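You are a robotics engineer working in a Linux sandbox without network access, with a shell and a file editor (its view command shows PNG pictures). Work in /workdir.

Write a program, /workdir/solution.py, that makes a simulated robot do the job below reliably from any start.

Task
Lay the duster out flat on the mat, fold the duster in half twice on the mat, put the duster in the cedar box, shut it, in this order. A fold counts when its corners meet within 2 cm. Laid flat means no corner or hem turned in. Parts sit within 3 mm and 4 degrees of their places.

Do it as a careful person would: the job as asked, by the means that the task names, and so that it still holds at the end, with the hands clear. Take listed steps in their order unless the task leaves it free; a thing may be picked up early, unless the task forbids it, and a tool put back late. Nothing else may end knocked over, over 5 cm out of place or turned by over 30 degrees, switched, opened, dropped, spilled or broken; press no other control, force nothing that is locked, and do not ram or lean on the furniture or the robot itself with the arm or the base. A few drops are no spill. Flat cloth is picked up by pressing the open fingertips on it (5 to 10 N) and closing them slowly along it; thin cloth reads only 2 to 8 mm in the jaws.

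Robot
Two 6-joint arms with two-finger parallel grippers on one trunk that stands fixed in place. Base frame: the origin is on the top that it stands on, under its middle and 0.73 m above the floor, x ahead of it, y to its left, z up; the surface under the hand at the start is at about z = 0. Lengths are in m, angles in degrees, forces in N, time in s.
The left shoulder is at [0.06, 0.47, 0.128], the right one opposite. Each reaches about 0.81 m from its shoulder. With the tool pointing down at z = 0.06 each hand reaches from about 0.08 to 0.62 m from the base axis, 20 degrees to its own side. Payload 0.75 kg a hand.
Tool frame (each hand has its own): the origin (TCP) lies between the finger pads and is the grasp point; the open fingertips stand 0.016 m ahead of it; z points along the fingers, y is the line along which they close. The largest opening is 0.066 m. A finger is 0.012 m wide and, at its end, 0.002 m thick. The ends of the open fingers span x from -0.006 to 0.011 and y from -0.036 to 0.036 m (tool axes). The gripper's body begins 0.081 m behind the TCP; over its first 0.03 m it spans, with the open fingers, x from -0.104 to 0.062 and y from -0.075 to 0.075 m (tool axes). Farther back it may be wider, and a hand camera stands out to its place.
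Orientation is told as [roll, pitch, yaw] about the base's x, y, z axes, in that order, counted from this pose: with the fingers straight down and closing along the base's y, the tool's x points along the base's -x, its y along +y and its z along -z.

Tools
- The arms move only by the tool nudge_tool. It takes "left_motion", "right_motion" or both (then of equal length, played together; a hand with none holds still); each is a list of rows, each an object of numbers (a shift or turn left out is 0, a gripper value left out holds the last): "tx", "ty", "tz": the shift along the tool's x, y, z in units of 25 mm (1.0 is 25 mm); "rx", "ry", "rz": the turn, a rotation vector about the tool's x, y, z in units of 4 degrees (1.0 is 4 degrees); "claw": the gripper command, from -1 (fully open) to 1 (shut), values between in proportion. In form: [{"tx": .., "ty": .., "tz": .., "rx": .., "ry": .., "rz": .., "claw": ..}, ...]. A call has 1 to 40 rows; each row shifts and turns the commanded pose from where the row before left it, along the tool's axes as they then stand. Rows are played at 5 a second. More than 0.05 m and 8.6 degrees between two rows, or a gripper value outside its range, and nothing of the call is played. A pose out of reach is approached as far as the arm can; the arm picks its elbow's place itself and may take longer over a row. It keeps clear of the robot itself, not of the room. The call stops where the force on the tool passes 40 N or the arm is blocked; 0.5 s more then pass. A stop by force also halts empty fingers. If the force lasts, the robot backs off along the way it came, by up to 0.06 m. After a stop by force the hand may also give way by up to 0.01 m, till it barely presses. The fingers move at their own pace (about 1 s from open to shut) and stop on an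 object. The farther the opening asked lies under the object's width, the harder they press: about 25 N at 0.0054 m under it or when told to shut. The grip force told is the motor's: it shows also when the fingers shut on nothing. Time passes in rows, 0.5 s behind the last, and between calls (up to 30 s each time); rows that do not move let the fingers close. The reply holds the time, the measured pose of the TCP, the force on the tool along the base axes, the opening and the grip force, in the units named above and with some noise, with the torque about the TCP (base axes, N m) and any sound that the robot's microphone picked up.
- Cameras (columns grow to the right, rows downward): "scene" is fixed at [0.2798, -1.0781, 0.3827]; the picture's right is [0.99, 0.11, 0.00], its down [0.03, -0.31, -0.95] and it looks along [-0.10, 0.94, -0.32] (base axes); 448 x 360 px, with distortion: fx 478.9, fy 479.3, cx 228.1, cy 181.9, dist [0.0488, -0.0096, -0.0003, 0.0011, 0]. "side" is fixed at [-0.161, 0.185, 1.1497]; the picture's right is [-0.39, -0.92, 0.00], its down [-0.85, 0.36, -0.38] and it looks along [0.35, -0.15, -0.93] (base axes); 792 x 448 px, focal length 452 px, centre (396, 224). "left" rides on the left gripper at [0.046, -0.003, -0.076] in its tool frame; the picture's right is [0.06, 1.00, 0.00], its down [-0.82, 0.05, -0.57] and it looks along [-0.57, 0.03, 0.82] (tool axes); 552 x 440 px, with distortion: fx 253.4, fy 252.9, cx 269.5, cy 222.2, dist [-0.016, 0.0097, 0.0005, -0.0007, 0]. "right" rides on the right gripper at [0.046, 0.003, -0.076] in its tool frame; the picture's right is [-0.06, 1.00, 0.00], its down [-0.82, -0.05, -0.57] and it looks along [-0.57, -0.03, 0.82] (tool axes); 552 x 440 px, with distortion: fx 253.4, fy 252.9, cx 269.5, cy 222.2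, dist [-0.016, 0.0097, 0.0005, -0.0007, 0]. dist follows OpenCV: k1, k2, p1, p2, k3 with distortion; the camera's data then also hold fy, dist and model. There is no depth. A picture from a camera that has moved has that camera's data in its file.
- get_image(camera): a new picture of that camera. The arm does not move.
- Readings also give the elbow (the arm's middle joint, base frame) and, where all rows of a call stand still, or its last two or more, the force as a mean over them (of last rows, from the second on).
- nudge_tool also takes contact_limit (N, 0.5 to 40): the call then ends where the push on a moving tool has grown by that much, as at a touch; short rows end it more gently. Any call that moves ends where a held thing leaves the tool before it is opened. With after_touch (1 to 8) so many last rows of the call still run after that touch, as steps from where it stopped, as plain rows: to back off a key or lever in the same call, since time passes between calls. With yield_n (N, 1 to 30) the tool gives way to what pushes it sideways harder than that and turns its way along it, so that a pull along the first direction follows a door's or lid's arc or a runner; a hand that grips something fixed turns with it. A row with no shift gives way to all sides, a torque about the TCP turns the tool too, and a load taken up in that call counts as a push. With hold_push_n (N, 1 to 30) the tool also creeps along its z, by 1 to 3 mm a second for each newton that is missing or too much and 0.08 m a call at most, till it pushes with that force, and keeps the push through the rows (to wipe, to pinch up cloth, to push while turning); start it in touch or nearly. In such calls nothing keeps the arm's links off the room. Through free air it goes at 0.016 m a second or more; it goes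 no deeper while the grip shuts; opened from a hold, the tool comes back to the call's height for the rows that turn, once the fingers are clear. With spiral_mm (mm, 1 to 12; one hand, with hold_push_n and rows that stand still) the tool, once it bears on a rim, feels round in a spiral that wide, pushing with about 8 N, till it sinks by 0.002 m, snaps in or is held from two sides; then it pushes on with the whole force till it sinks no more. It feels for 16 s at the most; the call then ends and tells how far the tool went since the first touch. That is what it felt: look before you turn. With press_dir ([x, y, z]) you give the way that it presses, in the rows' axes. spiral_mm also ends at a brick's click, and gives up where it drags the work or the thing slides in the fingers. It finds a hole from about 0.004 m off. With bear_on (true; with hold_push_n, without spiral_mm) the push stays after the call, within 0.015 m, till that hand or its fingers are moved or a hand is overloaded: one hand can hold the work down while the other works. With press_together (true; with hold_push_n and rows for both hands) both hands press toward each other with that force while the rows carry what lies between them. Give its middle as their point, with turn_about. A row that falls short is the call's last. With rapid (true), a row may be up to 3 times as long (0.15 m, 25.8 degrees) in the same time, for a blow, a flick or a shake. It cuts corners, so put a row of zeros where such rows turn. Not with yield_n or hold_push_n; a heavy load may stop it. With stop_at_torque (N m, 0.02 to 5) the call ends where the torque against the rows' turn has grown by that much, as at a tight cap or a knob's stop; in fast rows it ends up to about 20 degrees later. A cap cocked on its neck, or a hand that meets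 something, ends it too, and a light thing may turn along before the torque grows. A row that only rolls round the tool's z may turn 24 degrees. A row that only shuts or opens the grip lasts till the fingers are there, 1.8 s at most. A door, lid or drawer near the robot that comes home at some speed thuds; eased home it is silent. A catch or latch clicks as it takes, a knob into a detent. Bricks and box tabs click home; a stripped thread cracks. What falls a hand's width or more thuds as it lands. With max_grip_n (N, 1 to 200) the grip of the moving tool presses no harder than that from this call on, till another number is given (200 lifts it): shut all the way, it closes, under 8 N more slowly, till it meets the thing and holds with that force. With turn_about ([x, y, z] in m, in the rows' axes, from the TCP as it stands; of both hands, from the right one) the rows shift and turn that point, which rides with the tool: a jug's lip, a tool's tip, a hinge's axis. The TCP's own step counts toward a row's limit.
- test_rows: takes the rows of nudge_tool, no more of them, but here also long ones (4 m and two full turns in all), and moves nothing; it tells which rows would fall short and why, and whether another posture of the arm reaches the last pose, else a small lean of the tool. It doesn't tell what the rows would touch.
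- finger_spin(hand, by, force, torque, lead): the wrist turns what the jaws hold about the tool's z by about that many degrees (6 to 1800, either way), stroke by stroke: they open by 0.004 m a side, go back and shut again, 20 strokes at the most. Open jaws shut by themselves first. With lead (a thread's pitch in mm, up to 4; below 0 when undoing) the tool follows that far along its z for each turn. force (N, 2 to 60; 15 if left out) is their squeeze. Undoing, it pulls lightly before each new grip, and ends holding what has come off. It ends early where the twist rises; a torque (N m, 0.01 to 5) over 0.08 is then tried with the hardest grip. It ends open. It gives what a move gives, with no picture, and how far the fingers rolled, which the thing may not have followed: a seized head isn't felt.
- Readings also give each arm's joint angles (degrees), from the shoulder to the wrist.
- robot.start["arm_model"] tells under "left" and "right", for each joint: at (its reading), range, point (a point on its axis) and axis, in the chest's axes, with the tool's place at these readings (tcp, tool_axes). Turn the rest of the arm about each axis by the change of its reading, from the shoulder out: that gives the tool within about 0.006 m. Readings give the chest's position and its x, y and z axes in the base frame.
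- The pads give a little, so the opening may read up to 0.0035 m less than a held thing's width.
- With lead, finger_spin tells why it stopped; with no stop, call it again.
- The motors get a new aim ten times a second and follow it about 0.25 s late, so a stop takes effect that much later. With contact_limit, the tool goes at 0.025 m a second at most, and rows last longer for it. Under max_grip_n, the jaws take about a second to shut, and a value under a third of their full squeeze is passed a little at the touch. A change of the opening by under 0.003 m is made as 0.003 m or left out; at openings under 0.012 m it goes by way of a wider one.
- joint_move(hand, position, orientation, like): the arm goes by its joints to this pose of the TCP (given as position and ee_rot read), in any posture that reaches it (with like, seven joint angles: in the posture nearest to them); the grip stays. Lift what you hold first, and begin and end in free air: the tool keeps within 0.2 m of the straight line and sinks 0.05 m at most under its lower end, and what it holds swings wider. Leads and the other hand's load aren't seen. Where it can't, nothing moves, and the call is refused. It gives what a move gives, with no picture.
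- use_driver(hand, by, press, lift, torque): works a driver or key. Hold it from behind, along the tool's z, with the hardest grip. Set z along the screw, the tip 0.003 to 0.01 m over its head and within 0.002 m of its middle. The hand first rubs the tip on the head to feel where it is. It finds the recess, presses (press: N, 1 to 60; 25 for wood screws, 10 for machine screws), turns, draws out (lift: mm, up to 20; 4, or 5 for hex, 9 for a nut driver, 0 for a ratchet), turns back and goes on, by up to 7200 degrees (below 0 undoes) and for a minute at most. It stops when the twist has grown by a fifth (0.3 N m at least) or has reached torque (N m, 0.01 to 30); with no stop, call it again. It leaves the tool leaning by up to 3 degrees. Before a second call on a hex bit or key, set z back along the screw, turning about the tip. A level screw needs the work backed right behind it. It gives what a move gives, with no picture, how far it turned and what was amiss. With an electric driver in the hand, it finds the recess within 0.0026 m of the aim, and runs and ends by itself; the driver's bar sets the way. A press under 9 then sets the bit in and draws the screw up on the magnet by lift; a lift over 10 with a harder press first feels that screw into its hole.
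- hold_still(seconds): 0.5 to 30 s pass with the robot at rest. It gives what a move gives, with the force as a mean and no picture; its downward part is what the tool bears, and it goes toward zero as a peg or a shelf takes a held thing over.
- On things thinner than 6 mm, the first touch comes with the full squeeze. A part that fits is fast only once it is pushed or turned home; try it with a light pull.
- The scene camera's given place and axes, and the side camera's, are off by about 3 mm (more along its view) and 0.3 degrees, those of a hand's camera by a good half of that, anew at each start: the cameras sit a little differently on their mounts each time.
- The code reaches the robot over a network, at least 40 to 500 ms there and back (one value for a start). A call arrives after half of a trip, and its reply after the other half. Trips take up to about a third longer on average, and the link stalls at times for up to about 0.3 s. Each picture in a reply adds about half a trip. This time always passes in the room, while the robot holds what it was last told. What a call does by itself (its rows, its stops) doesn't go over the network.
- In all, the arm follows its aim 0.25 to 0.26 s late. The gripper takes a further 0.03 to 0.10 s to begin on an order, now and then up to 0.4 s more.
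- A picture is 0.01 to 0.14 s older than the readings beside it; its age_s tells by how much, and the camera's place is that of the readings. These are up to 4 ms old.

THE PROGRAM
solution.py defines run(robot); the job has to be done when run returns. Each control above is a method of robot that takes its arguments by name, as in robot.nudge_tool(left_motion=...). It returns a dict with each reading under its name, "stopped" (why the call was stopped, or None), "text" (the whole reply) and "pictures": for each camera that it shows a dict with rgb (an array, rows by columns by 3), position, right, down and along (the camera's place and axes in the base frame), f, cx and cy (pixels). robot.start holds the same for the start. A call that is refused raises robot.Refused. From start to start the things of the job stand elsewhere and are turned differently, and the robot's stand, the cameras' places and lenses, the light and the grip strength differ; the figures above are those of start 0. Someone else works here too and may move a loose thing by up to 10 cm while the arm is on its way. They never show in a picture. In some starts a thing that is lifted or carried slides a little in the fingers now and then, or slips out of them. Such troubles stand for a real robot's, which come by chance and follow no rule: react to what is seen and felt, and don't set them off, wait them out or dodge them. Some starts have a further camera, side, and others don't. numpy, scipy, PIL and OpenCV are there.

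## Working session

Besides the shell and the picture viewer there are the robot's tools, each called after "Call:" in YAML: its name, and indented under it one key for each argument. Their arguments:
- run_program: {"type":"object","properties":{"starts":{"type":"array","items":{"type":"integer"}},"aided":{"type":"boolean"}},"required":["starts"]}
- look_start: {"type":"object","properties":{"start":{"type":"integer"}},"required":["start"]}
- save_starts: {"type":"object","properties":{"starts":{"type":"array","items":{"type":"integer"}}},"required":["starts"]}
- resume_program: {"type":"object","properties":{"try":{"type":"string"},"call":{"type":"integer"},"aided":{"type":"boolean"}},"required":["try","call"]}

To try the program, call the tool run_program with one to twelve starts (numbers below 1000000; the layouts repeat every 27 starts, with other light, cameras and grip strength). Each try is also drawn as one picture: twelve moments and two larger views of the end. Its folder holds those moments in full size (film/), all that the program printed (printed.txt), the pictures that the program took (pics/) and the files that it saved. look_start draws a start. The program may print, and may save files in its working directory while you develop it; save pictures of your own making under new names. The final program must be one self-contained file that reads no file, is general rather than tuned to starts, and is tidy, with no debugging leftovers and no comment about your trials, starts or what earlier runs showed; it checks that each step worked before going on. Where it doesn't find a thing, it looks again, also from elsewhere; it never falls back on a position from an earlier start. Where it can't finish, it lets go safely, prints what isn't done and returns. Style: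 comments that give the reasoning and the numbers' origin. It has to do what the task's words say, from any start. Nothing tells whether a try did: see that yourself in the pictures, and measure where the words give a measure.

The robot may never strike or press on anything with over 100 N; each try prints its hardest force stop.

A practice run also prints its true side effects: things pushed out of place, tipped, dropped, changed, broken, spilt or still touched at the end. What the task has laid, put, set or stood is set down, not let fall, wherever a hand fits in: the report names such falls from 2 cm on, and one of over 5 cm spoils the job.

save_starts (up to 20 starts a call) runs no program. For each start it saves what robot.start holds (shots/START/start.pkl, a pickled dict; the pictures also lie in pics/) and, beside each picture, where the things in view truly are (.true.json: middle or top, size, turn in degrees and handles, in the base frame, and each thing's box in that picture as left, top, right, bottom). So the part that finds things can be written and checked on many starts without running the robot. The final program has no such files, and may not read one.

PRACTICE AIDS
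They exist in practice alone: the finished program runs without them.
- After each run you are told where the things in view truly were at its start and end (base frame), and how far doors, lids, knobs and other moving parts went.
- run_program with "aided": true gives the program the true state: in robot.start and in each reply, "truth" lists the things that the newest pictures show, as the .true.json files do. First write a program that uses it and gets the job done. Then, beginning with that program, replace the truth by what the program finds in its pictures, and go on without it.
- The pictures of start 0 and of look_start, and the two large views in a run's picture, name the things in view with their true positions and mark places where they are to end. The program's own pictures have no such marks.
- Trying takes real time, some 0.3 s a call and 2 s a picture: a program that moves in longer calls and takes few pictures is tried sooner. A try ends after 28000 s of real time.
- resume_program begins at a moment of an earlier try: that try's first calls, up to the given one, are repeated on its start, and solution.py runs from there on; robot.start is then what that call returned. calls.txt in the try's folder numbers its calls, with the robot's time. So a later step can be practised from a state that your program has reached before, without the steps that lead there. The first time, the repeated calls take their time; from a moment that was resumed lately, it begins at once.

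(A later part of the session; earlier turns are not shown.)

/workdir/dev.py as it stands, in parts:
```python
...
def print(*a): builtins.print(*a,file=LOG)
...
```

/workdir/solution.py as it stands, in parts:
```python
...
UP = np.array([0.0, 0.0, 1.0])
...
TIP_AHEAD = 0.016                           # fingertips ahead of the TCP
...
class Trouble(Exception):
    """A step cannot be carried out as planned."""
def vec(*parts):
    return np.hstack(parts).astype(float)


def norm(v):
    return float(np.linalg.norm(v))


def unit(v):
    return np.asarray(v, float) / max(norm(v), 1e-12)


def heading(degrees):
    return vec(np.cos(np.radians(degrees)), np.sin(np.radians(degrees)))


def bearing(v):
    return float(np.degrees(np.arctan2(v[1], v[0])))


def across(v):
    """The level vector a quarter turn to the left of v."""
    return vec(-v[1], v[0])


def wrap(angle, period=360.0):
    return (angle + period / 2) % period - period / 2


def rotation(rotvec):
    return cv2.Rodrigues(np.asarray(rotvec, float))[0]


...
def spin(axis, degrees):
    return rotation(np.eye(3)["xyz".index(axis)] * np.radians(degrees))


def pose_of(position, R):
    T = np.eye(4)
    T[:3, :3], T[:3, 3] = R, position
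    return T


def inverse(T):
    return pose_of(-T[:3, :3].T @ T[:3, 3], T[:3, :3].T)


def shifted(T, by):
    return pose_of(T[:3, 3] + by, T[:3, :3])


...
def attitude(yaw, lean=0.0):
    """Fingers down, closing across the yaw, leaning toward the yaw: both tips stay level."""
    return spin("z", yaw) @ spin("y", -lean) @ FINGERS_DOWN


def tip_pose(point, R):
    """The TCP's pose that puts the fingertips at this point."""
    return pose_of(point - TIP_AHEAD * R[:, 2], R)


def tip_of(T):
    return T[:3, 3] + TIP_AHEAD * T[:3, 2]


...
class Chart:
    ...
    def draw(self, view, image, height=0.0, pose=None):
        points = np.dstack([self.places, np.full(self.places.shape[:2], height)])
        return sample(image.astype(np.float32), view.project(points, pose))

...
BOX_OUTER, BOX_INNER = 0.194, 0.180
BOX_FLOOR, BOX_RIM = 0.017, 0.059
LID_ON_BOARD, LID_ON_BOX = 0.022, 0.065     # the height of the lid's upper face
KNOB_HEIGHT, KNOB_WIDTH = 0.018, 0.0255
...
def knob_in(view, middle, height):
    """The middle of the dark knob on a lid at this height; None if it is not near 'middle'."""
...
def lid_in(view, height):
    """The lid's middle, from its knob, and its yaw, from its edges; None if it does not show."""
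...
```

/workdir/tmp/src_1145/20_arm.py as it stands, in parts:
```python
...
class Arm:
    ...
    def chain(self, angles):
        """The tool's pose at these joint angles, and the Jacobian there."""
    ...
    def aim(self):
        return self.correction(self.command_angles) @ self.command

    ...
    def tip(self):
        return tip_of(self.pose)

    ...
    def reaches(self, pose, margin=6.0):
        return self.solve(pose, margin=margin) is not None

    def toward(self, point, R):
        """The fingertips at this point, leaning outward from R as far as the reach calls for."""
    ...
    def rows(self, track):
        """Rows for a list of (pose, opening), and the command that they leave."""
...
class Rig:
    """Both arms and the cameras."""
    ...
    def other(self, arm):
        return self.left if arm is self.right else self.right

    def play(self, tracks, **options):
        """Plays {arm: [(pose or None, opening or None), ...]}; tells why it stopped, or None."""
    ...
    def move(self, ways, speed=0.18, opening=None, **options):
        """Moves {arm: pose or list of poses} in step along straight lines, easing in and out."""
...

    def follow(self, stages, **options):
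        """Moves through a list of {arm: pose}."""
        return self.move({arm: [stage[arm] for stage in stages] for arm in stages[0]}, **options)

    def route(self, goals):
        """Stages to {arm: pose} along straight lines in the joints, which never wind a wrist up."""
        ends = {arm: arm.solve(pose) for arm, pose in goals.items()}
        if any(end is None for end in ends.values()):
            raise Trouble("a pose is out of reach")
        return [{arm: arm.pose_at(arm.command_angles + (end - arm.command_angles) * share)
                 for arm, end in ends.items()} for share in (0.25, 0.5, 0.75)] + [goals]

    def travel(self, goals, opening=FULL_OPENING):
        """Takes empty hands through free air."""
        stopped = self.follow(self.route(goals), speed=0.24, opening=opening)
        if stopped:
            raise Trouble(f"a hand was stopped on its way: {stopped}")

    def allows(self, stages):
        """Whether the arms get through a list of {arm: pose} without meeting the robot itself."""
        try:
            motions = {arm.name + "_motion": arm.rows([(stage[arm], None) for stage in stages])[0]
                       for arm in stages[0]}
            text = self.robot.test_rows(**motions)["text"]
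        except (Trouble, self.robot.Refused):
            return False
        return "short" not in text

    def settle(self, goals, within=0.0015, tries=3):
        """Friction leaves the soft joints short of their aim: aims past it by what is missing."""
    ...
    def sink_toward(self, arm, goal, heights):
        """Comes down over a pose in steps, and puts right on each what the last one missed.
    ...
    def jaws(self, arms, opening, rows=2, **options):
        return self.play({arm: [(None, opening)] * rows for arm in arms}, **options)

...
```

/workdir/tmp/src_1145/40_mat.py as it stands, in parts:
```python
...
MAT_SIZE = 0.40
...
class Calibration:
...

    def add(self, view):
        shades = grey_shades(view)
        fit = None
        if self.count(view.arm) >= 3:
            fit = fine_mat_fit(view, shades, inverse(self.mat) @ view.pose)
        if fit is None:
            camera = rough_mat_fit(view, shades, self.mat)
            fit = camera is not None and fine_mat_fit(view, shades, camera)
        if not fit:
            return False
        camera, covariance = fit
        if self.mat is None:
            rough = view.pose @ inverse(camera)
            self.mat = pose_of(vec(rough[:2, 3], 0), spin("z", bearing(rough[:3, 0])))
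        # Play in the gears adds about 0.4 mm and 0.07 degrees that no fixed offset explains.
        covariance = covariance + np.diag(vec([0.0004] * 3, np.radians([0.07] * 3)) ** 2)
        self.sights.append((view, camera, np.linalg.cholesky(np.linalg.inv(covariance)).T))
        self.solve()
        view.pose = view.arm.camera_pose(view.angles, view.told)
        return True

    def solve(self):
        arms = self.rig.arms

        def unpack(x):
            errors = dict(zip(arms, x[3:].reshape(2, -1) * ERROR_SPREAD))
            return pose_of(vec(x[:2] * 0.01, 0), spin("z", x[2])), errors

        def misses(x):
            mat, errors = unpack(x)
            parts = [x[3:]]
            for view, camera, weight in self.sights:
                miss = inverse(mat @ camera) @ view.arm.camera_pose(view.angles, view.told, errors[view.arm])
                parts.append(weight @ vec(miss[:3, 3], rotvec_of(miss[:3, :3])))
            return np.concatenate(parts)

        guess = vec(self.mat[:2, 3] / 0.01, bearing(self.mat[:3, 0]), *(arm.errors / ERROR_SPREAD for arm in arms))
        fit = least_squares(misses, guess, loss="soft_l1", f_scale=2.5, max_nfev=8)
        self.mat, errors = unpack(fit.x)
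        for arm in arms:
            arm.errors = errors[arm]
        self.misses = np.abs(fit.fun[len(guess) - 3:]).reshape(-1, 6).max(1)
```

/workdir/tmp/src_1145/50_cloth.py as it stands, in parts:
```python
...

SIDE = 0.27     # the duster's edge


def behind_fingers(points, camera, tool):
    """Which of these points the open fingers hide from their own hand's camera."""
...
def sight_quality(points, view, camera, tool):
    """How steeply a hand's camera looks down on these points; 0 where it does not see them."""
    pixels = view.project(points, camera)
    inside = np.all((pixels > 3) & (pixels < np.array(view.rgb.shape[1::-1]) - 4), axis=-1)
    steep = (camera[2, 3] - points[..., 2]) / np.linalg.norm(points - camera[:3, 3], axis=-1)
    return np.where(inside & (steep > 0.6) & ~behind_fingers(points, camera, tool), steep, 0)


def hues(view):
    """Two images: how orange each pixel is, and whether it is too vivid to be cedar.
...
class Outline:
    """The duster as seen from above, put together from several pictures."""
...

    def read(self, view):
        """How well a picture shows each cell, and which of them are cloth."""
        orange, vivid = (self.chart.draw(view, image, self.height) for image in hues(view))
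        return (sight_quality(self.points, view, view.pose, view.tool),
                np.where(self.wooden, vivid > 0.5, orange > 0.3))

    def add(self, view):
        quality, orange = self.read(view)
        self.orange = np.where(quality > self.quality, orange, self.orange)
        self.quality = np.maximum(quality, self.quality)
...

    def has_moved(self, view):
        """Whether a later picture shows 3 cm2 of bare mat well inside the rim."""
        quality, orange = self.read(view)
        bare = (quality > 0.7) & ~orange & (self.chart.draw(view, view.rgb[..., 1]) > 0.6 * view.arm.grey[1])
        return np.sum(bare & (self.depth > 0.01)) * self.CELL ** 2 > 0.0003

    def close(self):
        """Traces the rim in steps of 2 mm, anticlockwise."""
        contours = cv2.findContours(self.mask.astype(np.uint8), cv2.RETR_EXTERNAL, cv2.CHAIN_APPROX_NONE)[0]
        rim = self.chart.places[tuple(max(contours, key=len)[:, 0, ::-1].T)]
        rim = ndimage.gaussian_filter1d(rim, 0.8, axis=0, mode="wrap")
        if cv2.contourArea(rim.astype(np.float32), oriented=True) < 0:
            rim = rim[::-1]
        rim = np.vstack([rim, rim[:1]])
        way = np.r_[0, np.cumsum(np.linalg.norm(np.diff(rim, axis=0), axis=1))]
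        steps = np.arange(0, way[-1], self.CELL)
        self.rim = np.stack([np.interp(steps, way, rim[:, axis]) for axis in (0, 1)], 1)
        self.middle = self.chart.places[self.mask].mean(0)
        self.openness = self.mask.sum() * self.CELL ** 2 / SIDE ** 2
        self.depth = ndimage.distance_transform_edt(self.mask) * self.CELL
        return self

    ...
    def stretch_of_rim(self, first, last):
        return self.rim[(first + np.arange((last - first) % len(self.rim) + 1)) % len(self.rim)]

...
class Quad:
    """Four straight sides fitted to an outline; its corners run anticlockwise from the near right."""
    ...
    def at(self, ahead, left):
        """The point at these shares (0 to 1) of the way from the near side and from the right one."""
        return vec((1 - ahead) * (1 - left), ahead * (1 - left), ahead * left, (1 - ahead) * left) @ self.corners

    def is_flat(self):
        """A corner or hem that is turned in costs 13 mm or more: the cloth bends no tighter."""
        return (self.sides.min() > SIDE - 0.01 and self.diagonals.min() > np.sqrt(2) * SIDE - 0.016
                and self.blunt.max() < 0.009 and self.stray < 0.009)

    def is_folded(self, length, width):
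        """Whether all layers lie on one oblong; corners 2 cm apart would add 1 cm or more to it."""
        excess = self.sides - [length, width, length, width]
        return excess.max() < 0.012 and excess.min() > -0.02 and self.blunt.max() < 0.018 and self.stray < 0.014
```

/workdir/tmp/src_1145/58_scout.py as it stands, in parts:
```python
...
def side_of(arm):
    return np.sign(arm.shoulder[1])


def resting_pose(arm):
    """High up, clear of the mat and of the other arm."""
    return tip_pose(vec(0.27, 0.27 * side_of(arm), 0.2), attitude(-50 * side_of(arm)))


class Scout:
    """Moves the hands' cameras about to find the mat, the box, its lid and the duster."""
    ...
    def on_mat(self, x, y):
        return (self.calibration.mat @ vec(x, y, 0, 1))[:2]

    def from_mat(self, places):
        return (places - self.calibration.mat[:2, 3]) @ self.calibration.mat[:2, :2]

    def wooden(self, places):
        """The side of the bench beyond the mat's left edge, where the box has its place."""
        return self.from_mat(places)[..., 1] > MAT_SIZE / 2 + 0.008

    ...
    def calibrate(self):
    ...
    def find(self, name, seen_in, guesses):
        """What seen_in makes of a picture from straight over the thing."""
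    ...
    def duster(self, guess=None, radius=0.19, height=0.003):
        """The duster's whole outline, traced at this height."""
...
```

```bash
cd /workdir && python3 - <<'P'
import re
p='src/20_arm.py'; s=open(p).read()
s=s.replace('''    def follow(self, stages, **options):
        """Moves through a list of {arm: pose}."""
        return self.move({arm: [stage[arm] for stage in stages] for arm in stages[0]}, **options)
''','''    @staticmethod
    def ways(stages):
        """Each arm's poses in a list of {arm: pose}; an arm that a stage leaves out waits."""
        ways = {arm: [arm.aim] for stage in stages for arm in stage}
        for stage in stages:
            for arm, way in ways.items():
                way.append(stage.get(arm, way[-1]))
        return {arm: way[1:] for arm, way in ways.items()}

    def follow(self, stages, **options):
        return self.move(self.ways(stages), **options)
''')
s=s.replace('''            motions = {arm.name + "_motion": arm.rows([(stage[arm], None) for stage in stages])[0]
                       for arm in stages[0]}
''','''            motions = {arm.name + "_motion": arm.rows([(pose, None) for pose in way])[0]
                       for arm, way in self.ways(stages).items()}
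''')
open(p,'w').write(s)
p='src/50_cloth.py'; s=open(p).read()
a=s.index('    def has_moved'); b=s.index('    def close(self)')
s=s[:a]+s[b:]
s=s.replace('''    def read(self, view):
        """How well a picture shows each cell, and which of them are cloth."""
        orange, vivid = (self.chart.draw(view, image, self.height) for image in hues(view))
        return (sight_quality(self.points, view, view.pose, view.tool),
                np.where(self.wooden, vivid > 0.5, orange > 0.3))

    def add(self, view):
        quality, orange = self.read(view)
''','''    def add(self, view):
        """Takes over the cells that this picture shows more steeply than those before it."""
        quality = sight_quality(self.points, view, view.pose, view.tool)
        orange, vivid = (self.chart.draw(view, image, self.height) for image in hues(view))
        orange = np.where(self.wooden, vivid > 0.5, orange > 0.3)
''')
open(p,'w').write(s)
p='src/40_mat.py'; s=open(p).read()
s=s.replace('''        self.misses = np.abs(fit.fun[len(guess) - 3:]).reshape(-1, 6).max(1)
''','')
open(p,'w').write(s)
P
cat > src/60_hands.py <<'E'
# ---------------------------------------------------------------- handling cloth

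class Grip:
    """Where and how a hand pinches; 'slide' is the way it moves to keep one finger on its spot."""

    def __init__(self, spot, R, slide=(0.0, 0.0), floor=0.0):
        self.spot, self.R, self.slide, self.floor = vec(spot), R, vec(slide), floor

    def pose(self, height):
        return tip_pose(vec(self.spot, self.floor + height), self.R)

    def shut(self, bite):
        """The same grip once the fingers have closed."""
        return Grip(self.spot + self.slide * (bite - 0.008) / 2, self.R, self.slide, self.floor)

    def touch_height(self):
        """A leaning finger lands on a corner 8 mm from its middle; the cloth is 1 mm thick."""
        return self.floor + 0.001 + 0.008 * np.sqrt(1 - self.R[2, 2] ** 2)


def grips_at(arm, spot, closing, slide=(0.0, 0.0), floor=0.0):
    """The ways to pinch here along this direction, with the easiest first."""
    facing = bearing(spot - arm.shoulder[:2])
    yaws = sorted((bearing(closing) + 90, bearing(closing) - 90), key=lambda yaw: abs(wrap(yaw - facing)))
    for yaw in yaws:
        for lean in (0, 10, -10, 20, -20, 30, -30, 38):
            grip = Grip(spot, attitude(yaw, lean), slide, floor)
            if arm.reaches(grip.pose(0.0)) and arm.reaches(grip.pose(0.03)):
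                yield grip
                break


def hold(arms, rows):
    return {arm: [(None, None)] * rows for arm in arms}


def approach(rig, poses):
    """The stages that bring hands down to {arm: pose} from 7 cm above; an idle hand makes room."""
    above = {arm: arm.toward(tip_of(poses[arm]) + 0.07 * UP, poses[arm][:3, :3]) if arm in poses
             else resting_pose(arm) for arm in rig.arms}
    return rig.route(above) + [poses]


def hover(grips):
    return {arm: grip.pose(0.03) for arm, grip in grips.items()}


def come_to(rig, poses, opening):
    stopped = rig.follow(approach(rig, poses), speed=0.24, opening=opening)
    if stopped:
        raise Trouble(f"a hand was stopped on its way: {stopped}")
    rig.settle(poses, within=0.002, tries=1)


def touch_down(rig, grips, push):
    """Sets the hovering fingertips on their spots with this force.

    The joints' friction shows in the force, so it is counted from what it reads on the way down.
    """
    def sink(shifts, shares):
        rig.play({arm: [(shifted(arm.aim, shift * share), None) for share in shares] + [(None, None)] * 3
                  for arm, shift in shifts.items()})

    sink({arm: UP * (grip.floor + 0.014 - arm.tip[2]) for arm, grip in grips.items()}, (0.4, 0.8, 1.0))
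    idle = {arm: arm.force[2] for arm in grips}
    sink({arm: vec(0.8 * (grip.spot - arm.tip[:2]), grip.touch_height() - 0.001 - arm.tip[2])
          for arm, grip in grips.items()}, (0.6, 1.0))
    for _ in range(6):
        missing = {arm: push - arm.force[2] + idle[arm] for arm in grips}
        if max(missing.values()) < 1.5:
            break
        # The arm gives about 1 mm for 3 N.
        sink({arm: -UP * min(lack / 3000, 0.002) for arm, lack in missing.items() if lack >= 1.5}, (1.0,))


def pinch(rig, grips, bite):
    """Presses the open fingertips on the cloth and closes them slowly; True if all hands hold."""
    come_to(rig, hover(grips), bite)
    touch_down(rig, grips, push=6.0)
    aims = {arm: arm.aim for arm in grips}
    # The pleat giving way between the fingers can end a call early, so it may take several.
    for _ in range(5):
        now = min(bite, max(arm.width for arm in grips))
        openings = vec(np.linspace(now, 0, 2 + int(now / 0.005))[1:], 0, 0)
        closed = (bite - np.maximum(openings - 0.003, 0.003)) / 2
        if not rig.play({arm: [(shifted(aims[arm], vec(grip.slide, 0) * way), opening)
                               for way, opening in zip(closed, openings)] for arm, grip in grips.items()}):
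            break
    return holding(grips)


def holding(arms):
    """Empty jaws read 0 and a pleat of one layer about 2 mm."""
    return all(0.0008 < arm.width < 0.02 for arm in arms)


def at_height(arm, height):
    return arm.toward(vec(tip_of(arm.aim)[:2], height), arm.aim[:3, :3])


def rise(rig, arms, height=0.11):
    low = [arm for arm in arms if arm.tip[2] < height - 0.01]
    if low:
        rig.move({arm: at_height(arm, height) for arm in low}, speed=0.15)


def let_go(rig, arms, lowest=lambda place: 0.015, opening=0.04):
    """Sets down what the hands may hold, opens them and lifts them clear."""
    high = [arm for arm in arms if holding([arm]) and arm.tip[2] > lowest(arm.tip[:2]) + 0.015]
    if high:
        rig.move({arm: at_height(arm, lowest(arm.tip[:2])) for arm in high})
    shut = [arm for arm in arms if arm.width < opening - 0.005]
    if shut:
        rig.jaws(shut, opening, rows=4)
    rise(rig, arms)


def smooth_and_let_go(rig, grips, bite):
    """Opens the fingers while they press lightly, which irons the pleat out again."""
    rig.move({arm: shifted(arm.aim, UP * (0.002 - arm.tip[2])) for arm in grips}, speed=0.04)
    openings = vec(0, 0, np.linspace(0.006, bite, 6), bite)
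    rig.play({arm: [(shifted(arm.aim, -vec(grip.slide, 0) * opening / 2), opening) for opening in openings]
              for arm, grip in grips.items()}, hold_push_n=3.5)
    rise(rig, grips)


def carried(grips, middle, height, turn=0.0, lean=None):
    """The hands' poses with their pinches moved as one to this middle, and turned about it."""
    before = np.mean([grip.spot for grip in grips.values()], axis=0)
    R = spin("z", turn)
    return {arm: arm.toward(vec(middle + R[:2, :2] @ (grip.spot - before), height),
                            R @ (grip.R if lean is None else attitude(bearing(grip.R[:, 1]) - 90, lean)))
            for arm, grip in grips.items()}


class Lay:
    """A plan: pinch, lift until the cloth hangs free, then lower it along a line so that it trails."""

    def __init__(self, grips, bite, hang, start, end, turn, lean=None):
        self.grips, self.bite, self.end = grips, bite, end
        grips = {arm: grip.shut(bite) for arm, grip in grips.items()}
        self.shut = {arm: grip.pose(0.005) for arm, grip in grips.items()}
        self.turned = {arm: Grip(grip.spot, grip.R, spin("z", turn)[:2, :2] @ grip.slide)
                       for arm, grip in grips.items()}
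        here = np.mean([grip.spot for grip in grips.values()], axis=0)
        top = hang + 0.025
        clear = min(top, 0.16)
        self.up = [carried(grips, here, 0.06), carried(grips, here, clear)]
        self.up += [carried(grips, here + (start - here) * share, clear + (top - clear) * min(1, 2 * share),
                            turn * share, lean if share > 0.5 else None) for share in (0.2, 0.4, 0.6, 0.8, 1.0)]
        # The way is longer than the drop.  What is to spare drags the hem just after it has
        # touched, so that it points backward before the rest comes down on it.
        spare = max(0.0, norm(end - start) - top)
        heights = vec(top - 0.03, top - 0.06, np.linspace(top - 0.06, 0.035, 4)[1:], 0.012)
        ways = top - heights + spare * vec(0.2, 0.7, 0.8, 0.9, 1.0, 1.0)
        self.down = [carried(grips, start + (end - start) * way / ways[-1], height, turn, lean)
                     for way, height in zip(ways, heights)]

    def stages(self, rig):
        return approach(rig, hover(self.grips)) + [self.shut] + self.up + self.down

    def carry(self, rig, speed):
        """True if the cloth stayed in all hands until it lay."""
        if not pinch(rig, self.grips, self.bite):
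            return False
        if rig.follow(self.up, speed=min(speed, 0.16)) or not holding(self.grips):
            return False
        rig.play(hold(self.grips, 3))       # the swing dies down
        if speed < 0.24:
            return not rig.follow(self.down, speed=speed) and holding(self.grips)
        return not (rig.follow(self.down[:-1], speed=speed, rapid=True) or rig.follow(self.down[-1:], speed=0.1))


class Wipe:
    """A plan: drag shut fingertips over the cloth; strokes are {arm: (grip, shift)}."""

    def __init__(self, strokes):
        self.grips = {arm: grip for arm, (grip, _) in strokes.items()}
        self.shifts = {arm: vec(shift, 0) for arm, (_, shift) in strokes.items()}

    def stages(self, rig):
        return approach(rig, hover(self.grips)) + [
            {arm: shifted(grip.pose(0.005), share * self.shifts[arm]) for arm, grip in self.grips.items()}
            for share in (0, 1)]

    def carry(self, rig):
        come_to(rig, hover(self.grips), 0.0)
        rig.move({arm: shifted(arm.aim, UP * (grip.touch_height() - arm.tip[2]))
                  for arm, grip in self.grips.items()}, speed=0.05)
        shares = vec(0, np.linspace(0, 1, int(max(map(norm, self.shifts.values())) / 0.006) + 2))
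        rig.play({arm: [(shifted(arm.aim, shift * share), None) for share in shares]
                  for arm, shift in self.shifts.items()}, hold_push_n=3.5)
        rise(rig, self.grips)


# The corners of the gripper's body nearest to the fingers, and the open fingertips (tool axes).
HAND = np.array([(x, y, -0.081) for x in (-0.104, 0.062) for y in (-0.075, 0.075)]
                + [(0, y, TIP_AHEAD) for y in (-0.02, 0.02)])


def clears(stages, wooden):
    """Whether the hands keep over the height of the box wherever it may stand."""
    points = np.vstack([HAND @ pose[:3, :3].T + pose[:3, 3] for stage in stages for pose in stage.values()])
    return not np.any(wooden(points[:, :2]) & (points[:, 2] < BOX_RIM + 0.006))


def first_feasible(rig, makers, wooden=None):
    """The first plan that the arms can carry out; each maker builds one or raises Trouble."""
    for make in makers:
        try:
            plan = make()
            stages = plan.stages(rig)
        except Trouble:
            continue
        if (wooden is None or clears(stages, wooden)) and rig.allows(stages):
            return plan
    return None
E
cat > src/70_flat.py <<'E'
# ---------------------------------------------------------------- plans for laying the duster out

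def corner_spot(outline, index, inset, aside=0.0):
    """A spot this far inside a corner of the rim, and the direction that leads in."""
    corner = outline.rim[index]
    near = outline.chart.places[outline.mask]
    inward = unit(near[np.linalg.norm(near - corner, axis=1) < 0.07].mean(0) - corner)
    return corner + inset * inward + aside * across(inward), inward


def one_handed(arm, spot, inward, place, floor=0.0):
    """Plans that hang the cloth from one pinch and draw it across the mat, away from that arm."""
    way = vec(0, -side_of(arm))
    line = place + vec(0.04, 0)
    for turn in (wrap(bearing(way) - bearing(-inward)), 0.0):
        for grip in grips_at(arm, spot, across(inward), floor=floor):
            yield lambda: Lay({arm: grip}, 0.056, 0.35, line - 0.29 * way, line + 0.14 * way, turn)


def lays_by_a_corner(rig, outline, place):
    """One hand hangs the cloth by a corner: the corner across from it then trails."""
    angles = outline.angles(0.07)
    corners = sorted(outline.corners(), key=lambda i: angles[i] + 300 * norm(outline.rim[i] - place))
    for spot, inward in [corner_spot(outline, i, 0.042) for i in corners] + [(outline.middle, vec(0, -1))]:
        for arm in sorted(rig.arms, key=lambda arm: norm(spot - arm.shoulder[:2])):
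            yield from one_handed(arm, spot, inward, place)


def two_handed(rig, ends, place, hang, bite, trailing=None):
    """Plans for two pinches given as (spot, closing, slide); 'trailing' points into the cloth."""
    options = []
    for left, right in (ends, ends[::-1]):
        turn = wrap(90 - bearing(left[0] - right[0]))
        outward = trailing is None or heading(bearing(trailing) + turn)[0] < 0
        if abs(turn) < 115:
            options.append((abs(turn) + 60 * outward, left, right, turn, outward))
    for _, left, right, turn, outward in sorted(options, key=lambda option: option[0]):
        # Toward the robot the lay ends where the mast stops the left hand.
        for short in (0.0, 0.01, 0.02):
            start, end = (place + vec(x, 0) for x in ((-0.10, 0.20 - short) if outward
                                                      else (0.24, 0.011 - SIDE / 2 + short)))
            for grips in itertools.product(grips_at(rig.left, *left), grips_at(rig.right, *right)):
                yield lambda: Lay(dict(zip(rig.arms, grips)), bite, hang, start, end, turn, 0)


def lays_by_a_hem(rig, outline, place, first, last):
    """Both hands take a hem by its ends and close along it."""
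    run = outline.stretch_of_rim(first, last)
    along = unit(run[-1] - run[0])
    bite, ends = 0.044, []
    for points, way in ((run, along), (run[::-1], -along)):
        # Both fingertips have to land on the cloth, also where the corner is pointed.
        for steps in range(14, 32):
            closing = unit(points[steps + 11] - points[steps - 11])
            spot = points[steps] + 0.012 * across(closing) * np.sign(way @ along)
            if outline.inside([spot + closing * bite / 2, spot - closing * bite / 2]).min() > 0.0055:
                break
        ends.append((spot, closing, way))
    return two_handed(rig, ends, place, 0.245, bite, across(along))


def lays_by_both_ends(rig, outline, place):
    """Both hands take the points farthest apart, which leaves the two other corners hanging.

    One pinch sits beside the line between them, so that those corners do not cover each other.
    """
    gaps = np.linalg.norm(outline.rim[:, None] - outline.rim, axis=2)
    tips = sorted(np.unravel_index(gaps.argmax(), gaps.shape), key=lambda i: outline.angles(0.05)[i])
    along = unit(outline.rim[tips[1]] - outline.rim[tips[0]])
    narrow = corner_spot(outline, tips[0], 0.04)[0]
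    for aside in (0.028, -0.028, 0.018, -0.018, 0.0):
        broad = corner_spot(outline, tips[1], 0.035 + abs(aside), aside)[0]
        if outline.inside([broad + across(along) * side for side in (0.022, -0.022)]).min() > 0.004:
            break
    ends = [(spot, across(along), (0, 0)) for spot in (narrow, broad)]
    return two_handed(rig, ends, place, 0.225, 0.05)


def wipes(rig, strokes):
    """Plans for two strokes given as (spot, shift); the left hand takes the one farther left."""
    strokes = sorted(strokes, key=lambda stroke: -stroke[0][1])
    for closing in (vec(1, 0), vec(1, 1), vec(1, -1), vec(0, 1)):
        for grips in itertools.product(*(grips_at(arm, spot, closing) for arm, (spot, _) in zip(rig.arms, strokes))):
            yield lambda: Wipe({arm: (grip, shift) for arm, grip, (_, shift) in zip(rig.arms, grips, strokes)})


def stretches(rig, quad):
    """Both hands stroke outward along the shorter diagonal, which draws ridges out."""
    ends = quad.corners[quad.diagonals.argmin()::2]
    return wipes(rig, [(end + 0.075 * unit(quad.middle - end), 0.06 * unit(end - quad.middle)) for end in ends])


def slides(rig, quad, shift):
    """Both hands draw the flat cloth along by the side that leads."""
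    lead = np.argmax((quad.corners + np.roll(quad.corners, -1, 0)) @ shift)
    first, last = quad.corners[lead], quad.corners[(lead + 1) % 4]
    along = unit(last - first)
    return wipes(rig, [(spot + 0.035 * across(along), shift) for spot in (first + 0.04 * along, last - 0.04 * along)])
E
cat > src/75_fold.py <<'E'
# ---------------------------------------------------------------- plans for folding and stowing

# Pinched up along its middle line, the cloth hangs in two equal halves: that is the fold.  It is
# then laid over on its side.  The half that lands below takes the longer way round the bend.

def first_folds(rig, flat, place):
    """The hands take the middles of the side hems, turn a quarter and lay the crease to the left."""
    right, left = flat.at(0.5, 0), flat.at(0.5, 1)
    along = unit(left - right)
    bias = 0.004 * across(along)
    spots = left - 0.022 * along + bias, right + 0.022 * along + bias
    for end_y, way, crease, lean in itertools.product((0.095, 0.115, 0.135, 0.075), (0.18, 0.16), (180, 0), (0, 10)):
        grips = {arm: Grip(spot, attitude(bearing(along) + 90 + 90 * side_of(arm), lean))
                 for arm, spot in zip(rig.arms, spots)}
        end = place + vec(0, end_y)
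        yield lambda: Lay(grips, 0.044, 0.13, end - vec(0, way), end, wrap(crease - bearing(along)))


def second_folds(rig, strip, place):
    """The hands lean apart to pinch the strip's middle close together, and lay it over forward."""
    hems, crease = strip.at(0.5, 0), strip.at(0.5, 1)
    along = unit(crease - hems)
    middle = hems + 0.064 * along + 0.003 * across(along)
    for end_y, lean in itertools.product((0.03, 0.0), (38, 42, 46)):
        grips = {arm: Grip(middle + 0.046 * side_of(arm) * along, attitude(bearing(along) + 90 + 90 * side_of(arm), lean))
                 for arm in rig.arms}
        end = place + vec(0.09, end_y)
        yield lambda: Lay(grips, 0.048, 0.13, end - vec(0.175, 0), end, wrap(90 - bearing(along)))


class Stow:
    """A plan: the left hand takes the packet by its closed corner and lays it into the box.

    All layers meet at that corner, so none can shift against another while they hang from it.
    The jaws come tilted like a beak, the lower finger under the packet and the upper one over it.
    """

    BITE, DEPTH = 0.04, 0.018
    # The fingertips' way down, as (distance past the box's middle along its diagonal, height).  The
    # packet hangs 0.17 m long: its low end brushes over the rim, and so trails when it lands.
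    WAY_IN = ((-0.17, 0.26), (-0.17, 0.22), (-0.10, 0.20), (-0.04, 0.16), (0.01, 0.11), (0.05, 0.07), (0.08, 0.042))

    def __init__(self, arm, packet, box, side):
        self.arm, self.side = arm, side
        self.out = unit(packet.at(1, 1) - packet.middle)
        reach = packet.outline.rim @ self.out
        corner = packet.outline.rim[reach > reach.max() - 0.015].mean(0)
        self.corner = corner + self.out * (reach.max() - corner @ self.out)
        middle, yaw = box
        self.diagonal = heading(bearing(self.out) + wrap(yaw + 45 - bearing(self.out), 90))
        held, over = self.corner - self.DEPTH * self.out, middle + self.WAY_IN[0][0] * self.diagonal
        self.up = [self.beak(held - 0.01 * self.out, 0.04), self.beak(held - 0.05 * self.out, 0.13),
                   self.beak((held - 0.05 * self.out + over) / 2, 0.23, tilt=39)]
        self.down = [self.beak(middle + way * self.diagonal, height, out=self.diagonal, tilt=33)
                     for way, height in self.WAY_IN]

    def beak(self, place, height, opening=0.0, out=None, tilt=45):
        """The pose with the lower fingertip here, pointing against 'out'."""
        out = self.out if out is None else out
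        R = rotation(vec(across(out), 0) * np.radians(tilt)) @ attitude(bearing(out) + self.side)
        return tip_pose(vec(place, height) + R[:, 1] * np.sign(R[2, 1]) * opening / 2, R)

    def before(self):
        return {self.arm: self.beak(self.corner + 0.012 * self.out, 0.012, self.BITE)}

    def stages(self, rig):
        return approach(rig, self.before()) + [{self.arm: pose} for pose in self.up + self.down]

    def take(self, rig):
        arm, outside, inside = self.arm, self.corner + 0.012 * self.out, self.corner - self.DEPTH * self.out
        come_to(rig, self.before(), self.BITE)
        # Lower than 3 mm the fingertip sticks on the mat; the packet's bend is 10 mm high and more.
        lag = self.beak(outside, 0.004, self.BITE)[2, 3] - arm.pose[2, 3]
        rig.move({arm: shifted(arm.aim, UP * lag)}, speed=0.04)
        lead = arm.aim[:3, 3] - self.beak(outside, 0.004, self.BITE)[:3, 3]
        rig.move({arm: shifted(arm.aim, vec(inside - outside, 0))}, speed=0.03)
        for _ in range(3):
            openings = vec(np.linspace(min(arm.width, self.BITE), 0, 8)[1:], 0, 0)
            if not rig.play({arm: [(shifted(self.beak(inside, 0.011 - 0.007 * opening / self.BITE, opening), lead), opening)
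                                   for opening in openings]}):
                break
        return holding([arm])

    def carry(self, rig):
        """True if the packet stayed in the hand until it lay in the box."""
        arm = self.arm
        if not self.take(rig) or rig.move({arm: self.up + self.down}, speed=0.1) or not holding([arm]):
            return False
        pose = arm.aim
        upward = pose[:3, 1] * np.sign(pose[2, 1])
        rig.play({arm: [(shifted(pose, upward * opening / 2), opening) for opening in (0.007, 0.014, 0.02, 0.02)]})
        rig.move({arm: [shifted(arm.aim, -pose[:3, 2] * way) for way in (0.03, 0.1)]}, speed=0.07)
        return True
E
cat > src/80_lid.py <<'E'
# ---------------------------------------------------------------- the lid

class Shut:
    """A plan: the left hand takes the lid by its knob and sets it into the box's mouth."""

    def __init__(self, arm, lid, height, box, hand_yaw):
        self.arm = arm
        self.lid = pose_of(vec(lid[0], height), spin("z", lid[1]))
        self.seat = pose_of(vec(box[0], LID_ON_BOX), spin("z", lid[1] + wrap(box[1] - lid[1], 90)))
        self.grasp = tip_pose(vec(lid[0], height + 0.003), attitude(hand_yaw))

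    def way(self, held):
        """The hand's poses for a lid that lies at 'held' in its axes; the lid's plug clears the rim."""
        return [pose_of(vec(lid[:2, 3], height), lid[:3, :3]) @ inverse(held)
                for lid, height in ((self.lid, 0.095), (self.seat, 0.095), (self.seat, LID_ON_BOX))]

    def before(self):
        return {self.arm: shifted(self.grasp, 0.035 * UP)}

    def stages(self, rig):
        return approach(rig, self.before()) + [{self.arm: pose}
                                               for pose in [self.grasp] + self.way(inverse(self.grasp) @ self.lid)]

    def holds_knob(self):
        return abs(self.arm.width - KNOB_WIDTH) < 0.004

    def take(self, rig):
        """Where the lid then lies in the hand's axes; None if the knob was not there."""
        arm = self.arm
        come_to(rig, self.before(), 0.05)
        # The hand's camera sees the knob to the last, in case the lid has been moved meanwhile.
        knob = knob_in(rig.look(arm), self.lid[:2, 3], self.lid[2, 3])
        if knob is None or norm(knob - self.lid[:2, 3]) > 0.004:
            return None
        rig.sink_toward(arm, self.grasp, (0.015, 0.005, 0.0))
        rig.jaws([arm], 0.0, rows=6)
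        if not self.holds_knob():
            return None
        held = inverse(arm.pose) @ self.lid
        held[1, 3] = 0.0                    # the jaws centre the knob between them
        return held

    def carry(self, rig):
        arm, held = self.arm, self.take(rig)
        if held is not None:
            *high, seat = self.way(held)
            if not rig.move({arm: high}, speed=0.11) and self.holds_knob():
                rig.sink_toward(arm, seat, (0.022, 0.016, 0.012, 0.009))
            self.set_down(rig)
        rig.jaws([arm], 0.05, rows=4)
        rise(rig, [arm], 0.13)

    def set_down(self, rig):
        """Sinks in steps of 2.5 mm until the lid is borne by what is under it."""
        arm, idle = self.arm, None
        while self.holds_knob() and tip_of(arm.aim)[2] > LID_ON_BOARD - 0.005:
            rig.play({arm: [(shifted(arm.aim, -0.0025 * UP), None)] + [(None, None)] * 3})
            idle = arm.force[2] if idle is None else min(idle, arm.force[2])
            if arm.force[2] > idle + 4.5:
                break
E
cat > src/90_job.py <<'E'
# ---------------------------------------------------------------- the job

MOST_LAYS = 40          # in all; a duster that behaves needs four or five
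MOST_ROUNDS = 5         # of laying out, folding and stowing


class Job:
    STEPS = ("lay the duster out flat", "fold it once", "fold it again", "put it in the box", "shut the box")

    def __init__(self, robot):
        self.rig = Rig(robot)
        self.scout = Scout(self.rig)
        self.chance = np.random.default_rng(0)
        self.done = 0                       # how many of the steps hold
        self.lays = 0
        self.last_seen = self.box = None

    @property
    def place(self):
        """The flat duster's middle: as near as the mast allows, and wholly on the mat."""
        return self.scout.on_mat(0.06, -0.015)

    def lowest(self, place):
        return LID_ON_BOX + 0.016 if self.scout.wooden(place) else 0.015

    def let_go(self):
        let_go(self.rig, self.rig.arms, self.lowest)

    def look(self, radius=0.19, height=0.003):
        outline = self.scout.duster(self.last_seen, radius, height)
        self.last_seen = outline.middle
        return outline

    def find_box(self):
        self.box = self.scout.find("box", box_in, [] if self.box is None else [self.box[0]])

    def within_box(self, places):
        """How far these places lie inside the box's walls."""
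        middle, yaw = self.box
        return BOX_INNER / 2 - np.abs((places - middle) @ spin("z", yaw)[:2, :2]).max(-1)

    def shift_onto_mat(self, quad):
        """The shift that puts all corners 6 mm inside the mat's edge; zero if they are on it."""
        corners, room = self.scout.from_mat(quad.corners), MAT_SIZE / 2
        if np.abs(corners).max() < room - 0.002:
            return vec(0, 0)
        shift = np.minimum(room - 0.008 - corners.max(0), 0) + np.maximum(0.008 - room - corners.min(0), 0)
        return self.scout.calibration.mat[:2, :2] @ shift

    # ------------------------------------------------------------ laying out

    def fetches(self, outline):
        """Plans that bring the cloth back to the mat from the box or from its board."""
        self.find_box()
        places, depth = outline.chart.places[outline.mask], outline.depth[outline.mask]
        # The open fingers need 35 mm to the walls, on either side of them.
        free = np.abs(self.within_box(places) + 0.004) > 0.04
        spot = places[np.argmax(np.minimum(depth, 0.03) + 0.03 * free)]
        floor = BOX_FLOOR if self.scout.wooden(spot) else 0.0
        for turn in (0, 90):
            yield from one_handed(self.rig.left, spot, heading(self.box[1] + turn), self.place, floor)

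    def ways_to_spread(self, outline, quad, history):
        """The next moves, best first, as (kind, plans).

        Hung by a corner, the heap shows the corner across from it.  Hung by those two, it shows a
        whole hem.  Hung by a hem, it opens; each further hem takes out what the last one left.
        """
        rig, last = self.rig, history[-1] if history else None
        place = self.place + self.chance.uniform(-0.005, 0.005) * vec(0, 1)
        stuck = history[-2:] == ["hem", "hem"] and outline.openness < 0.8
        if last == "hem" and outline.openness > 0.94 and quad.blunt.max() < 0.016:
            yield "stretch", stretches(rig, quad)
        if (last in ("ends", "hem") or outline.openness > 0.7) and not stuck:
            # The hem that was just laid keeps what its pinches have caught, so another goes first.
            def worth(hem):
                along = outline.rim[hem[2]] - outline.rim[hem[1]]
                return hem[0] + 1.5 * (last == "hem" and abs(wrap(bearing(along) + 90)) < 45)

            for doubt, first, end in sorted(outline.hems(), key=worth):
                if doubt < 4:
                    yield "hem", lays_by_a_hem(rig, outline, place, first, end)
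        if last == "corner" or (last != "ends" and outline.openness > 0.45):
            yield "ends", lays_by_both_ends(rig, outline, place)
        yield "corner", lays_by_a_corner(rig, outline, place)

    def next_move(self, outline, quad, history):
        if self.scout.wooden(outline.chart.places[outline.mask]).mean() < 0.5:
            moves = self.ways_to_spread(outline, quad, history)
            if quad.is_flat():
                moves = itertools.chain([("slide", slides(self.rig, quad, self.shift_onto_mat(quad)))], moves)
            for kind, makers in moves:
                plan = first_feasible(self.rig, makers, self.scout.wooden)
                if plan:
                    return kind, plan
        plan = first_feasible(self.rig, self.fetches(outline))
        if plan is None:
            raise Trouble("no hand can take hold of the duster where it lies")
        return "fetch", plan

    def lay_out(self):
        history = []
        while True:
            outline = self.look()
            quad = Quad(outline)
            if quad.is_flat() and not self.shift_onto_mat(quad).any():
                return quad
            if self.lays == MOST_LAYS:
                raise Trouble("the duster will not lie flat")
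            self.lays += 1
            kind, plan = self.next_move(outline, quad, history)
            if isinstance(plan, Wipe):
                plan.carry(self.rig)
            # A hem is laid briskly, so that the air and its own weight keep the far corners trailing.
            elif plan.carry(self.rig, 0.4 if kind == "hem" else 0.22):
                self.last_seen = self.place
                if kind == "hem":
                    smooth_and_let_go(self.rig, plan.turned, plan.bite)
            else:
                kind = "missed"
            self.let_go()
            history.append(kind)

    # ------------------------------------------------------------ folding and stowing

    def fold(self, quad, folds, before, after):
        """Folds a cloth that measures 'before' into one that measures 'after'."""
        for _ in range(3):
            plan = first_feasible(self.rig, folds(self.rig, quad, self.place), self.scout.wooden)
            if plan is None:
                raise Trouble("the hands cannot fold the duster where it lies")
            if plan.carry(self.rig, 0.12):
                self.last_seen = plan.end + 0.06 * unit(tip_of(plan.up[-1][self.rig.left])[:2]
                                                        - tip_of(plan.down[-1][self.rig.left])[:2])
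                self.rig.jaws(self.rig.arms, 0.03, rows=4)
                rise(self.rig, self.rig.arms)
            else:
                self.let_go()
            quad = Quad(self.look(0.17, 0.005))
            if quad.is_folded(*after) and not self.shift_onto_mat(quad).any():
                return quad
            if not quad.is_folded(*before):
                break
        raise Trouble("the fold's corners do not meet")

    def stow(self, packet):
        for _ in range(3):
            self.find_box()
            plan = first_feasible(self.rig, (lambda: Stow(self.rig.left, packet, self.box, side) for side in (-90, 90)))
            if plan is None:
                raise Trouble("the hand cannot take the folded duster where it lies")
            if plan.carry(self.rig):
                return self.check_stowed()
            self.let_go()
            packet = Quad(self.look(0.12, 0.005))
            if not packet.is_folded(*PACKET) or self.scout.wooden(packet.middle):
                break
        raise Trouble("the folded duster was not carried to the box")

    def check_stowed(self):
        self.find_box()
        self.last_seen = self.box[0]
        outline = Outline(self.box[0], BOX_FLOOR + 0.006, self.scout.wooden)
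        outline.add(self.rig.left.view)
        if outline.mask is None or self.within_box(outline.close().rim).min() < -0.004:
            raise Trouble("the duster is not wholly in the box")
        if not Quad(outline).is_folded(*PACKET):
            raise Trouble("the duster came unfolded in the box")

    def fold_into_box(self):
        """A step that fails has spoiled the ones before it, so they are done again."""
        for rounds_left in reversed(range(MOST_ROUNDS)):
            try:
                self.done = 0
                quad = self.lay_out()
                self.done = 1
                quad = self.fold(quad, first_folds, SQUARE, STRIP)
                self.done = 2
                quad = self.fold(quad, second_folds, STRIP, PACKET)
                self.done = 3
                self.stow(quad)
                self.done = 4
                return
            except Trouble as trouble:
                if not rounds_left or self.lays == MOST_LAYS:
                    raise
                print(f"Starting over: {trouble}.")
                self.let_go()

    # ------------------------------------------------------------ shutting

    def lid_seen(self, view):
        """The lid's middle, its yaw, and the height of its upper face: on the board or on the box."""
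        for height in (LID_ON_BOARD, LID_ON_BOX):
            found = lid_in(view, height)
            if found and abs(found[2]) < 0.02:
                return found[0], found[1], height + found[2]
        return None

    def shut(self):
        guesses = []
        for _ in range(6):
            middle, yaw, height = self.scout.find("lid", self.lid_seen, guesses)
            on_box = height > (LID_ON_BOARD + LID_ON_BOX) / 2
            # A lid whose plug has not entered stands 3 mm or more too high.
            if on_box and height < LID_ON_BOX + 0.002 and norm(middle - self.box[0]) < 0.006:
                self.done = 5
                return
            level = max(height, LID_ON_BOX) if on_box else LID_ON_BOARD
            plan = first_feasible(self.rig, (lambda: Shut(self.rig.left, (middle, yaw), level, self.box, hand_yaw)
                                             for hand_yaw in (-45, -70, -20, 0, -90)))
            if plan is None:
                raise Trouble("the hand cannot take the lid where it lies")
            plan.carry(self.rig)
            guesses = [self.box[0], middle]
        raise Trouble("the lid does not go home")

    def withdraw(self):
        self.let_go()
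        self.rig.travel({arm: resting_pose(arm) for arm in self.rig.arms})


def run(robot):
    job = Job(robot)
    try:
        job.scout.calibrate()
        job.fold_into_box()
        job.shut()
        print("Done: the duster is folded twice and lies in the shut box.")
    except Trouble as trouble:
        print(f"Gave up: {trouble}.  Not done: {'; '.join(Job.STEPS[job.done:])}.")
    try:
        job.withdraw()
    except Trouble as trouble:
        print(f"The hands could not be drawn back: {trouble}.")
E
python3 - <<'P'
p='/workdir/src/50_cloth.py'; s=open(p).read()
s=s.replace('''SIDE = 0.27     # the duster's edge
''','''SIDE = 0.27     # the duster's edge
# Its outline along x and y: flat, folded once and folded twice.
SQUARE, STRIP, PACKET = (SIDE, SIDE), (SIDE, SIDE / 2), (SIDE / 2, SIDE / 2)
''')
open(p,'w').write(s)
P
python3 build.py && wc -l solution.py; cat runs/042_start2/log.txt | grep -E "^[A-Z]" | cut -c1-200
```

```text
1776 solution.py
BOX [0.2922 0.2049] -0.21176351716034958
LID [0.0672 0.2044] -0.18649944408726782
AT [0.0004 0.0017 0.0024] [-0.3  6.1 -2.7]
SHUT [0.0002 0.0012 0.0026] 0.027 [ 0.04  4.32 -0.18] lid [0.064, 0.204, 0.027] -90.0 0 [0.011, 0.043] box [0.288, 0.204]
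UP [0.0692 0.2098 0.0807] [ 0.2 -1.7 -8.8] lid [0.065, 0.209, 0.086] -90.0 1 [0.067, 0.105] box [0.288, 0.204]
HOVER [ 0.0003 -0.0004  0.0181] [-2.1  2.7 -1.6] lid [0.29, 0.204, 0.089] -90.0 1 [0.073, 0.106] box [0.288, 0.204]
DOWN [ 0.002  -0.0013  0.0159] [ 0.44 -0.74  3.1 ] lid [0.292, 0.203, 0.087] -90.0 1 [0.069, 0.105] box [0.288, 0.204]
DOWN [ 0.0028 -0.0023  0.0123] [-0.12 -0.27  2.92] lid [0.293, 0.202, 0.084] -90.0 1 [0.066, 0.102] box [0.288, 0.204]
DOWN [ 0.0024 -0.0017  0.01  ] [ 0.18 -0.3   3.07] lid [0.292, 0.202, 0.081] -90.0 1 [0.063, 0.1] box [0.288, 0.204]
DOWN [ 0.0026 -0.0022  0.0064] [ 0.65 -0.24  3.31] lid [0.293, 0.202, 0.078] -90.0 1 [0.06, 0.096] box [0.288, 0.204]
DOWN [ 0.0026 -0.0019  0.0043] [ 0.54 -0.19  2.85] lid [0.292, 0.202, 0.076] -90.0 1 [0.058, 0.094] box [0.288, 0.204]
DOWN [ 0.0028 -0.0023  0.0027] [-0.18  0.31  8.29] lid [0.293, 0.202, 0.074] -90.0 1 [0.057, 0.091] box [0.288, 0.204]
END (array([0.2968, 0.2039]), np.float64(-0.5917687260821722)) [0.2937 0.2049] lid [0.292, 0.203, 0.072] -90.0 2 [0.053, 0.091] box [0.288, 0.204]
```

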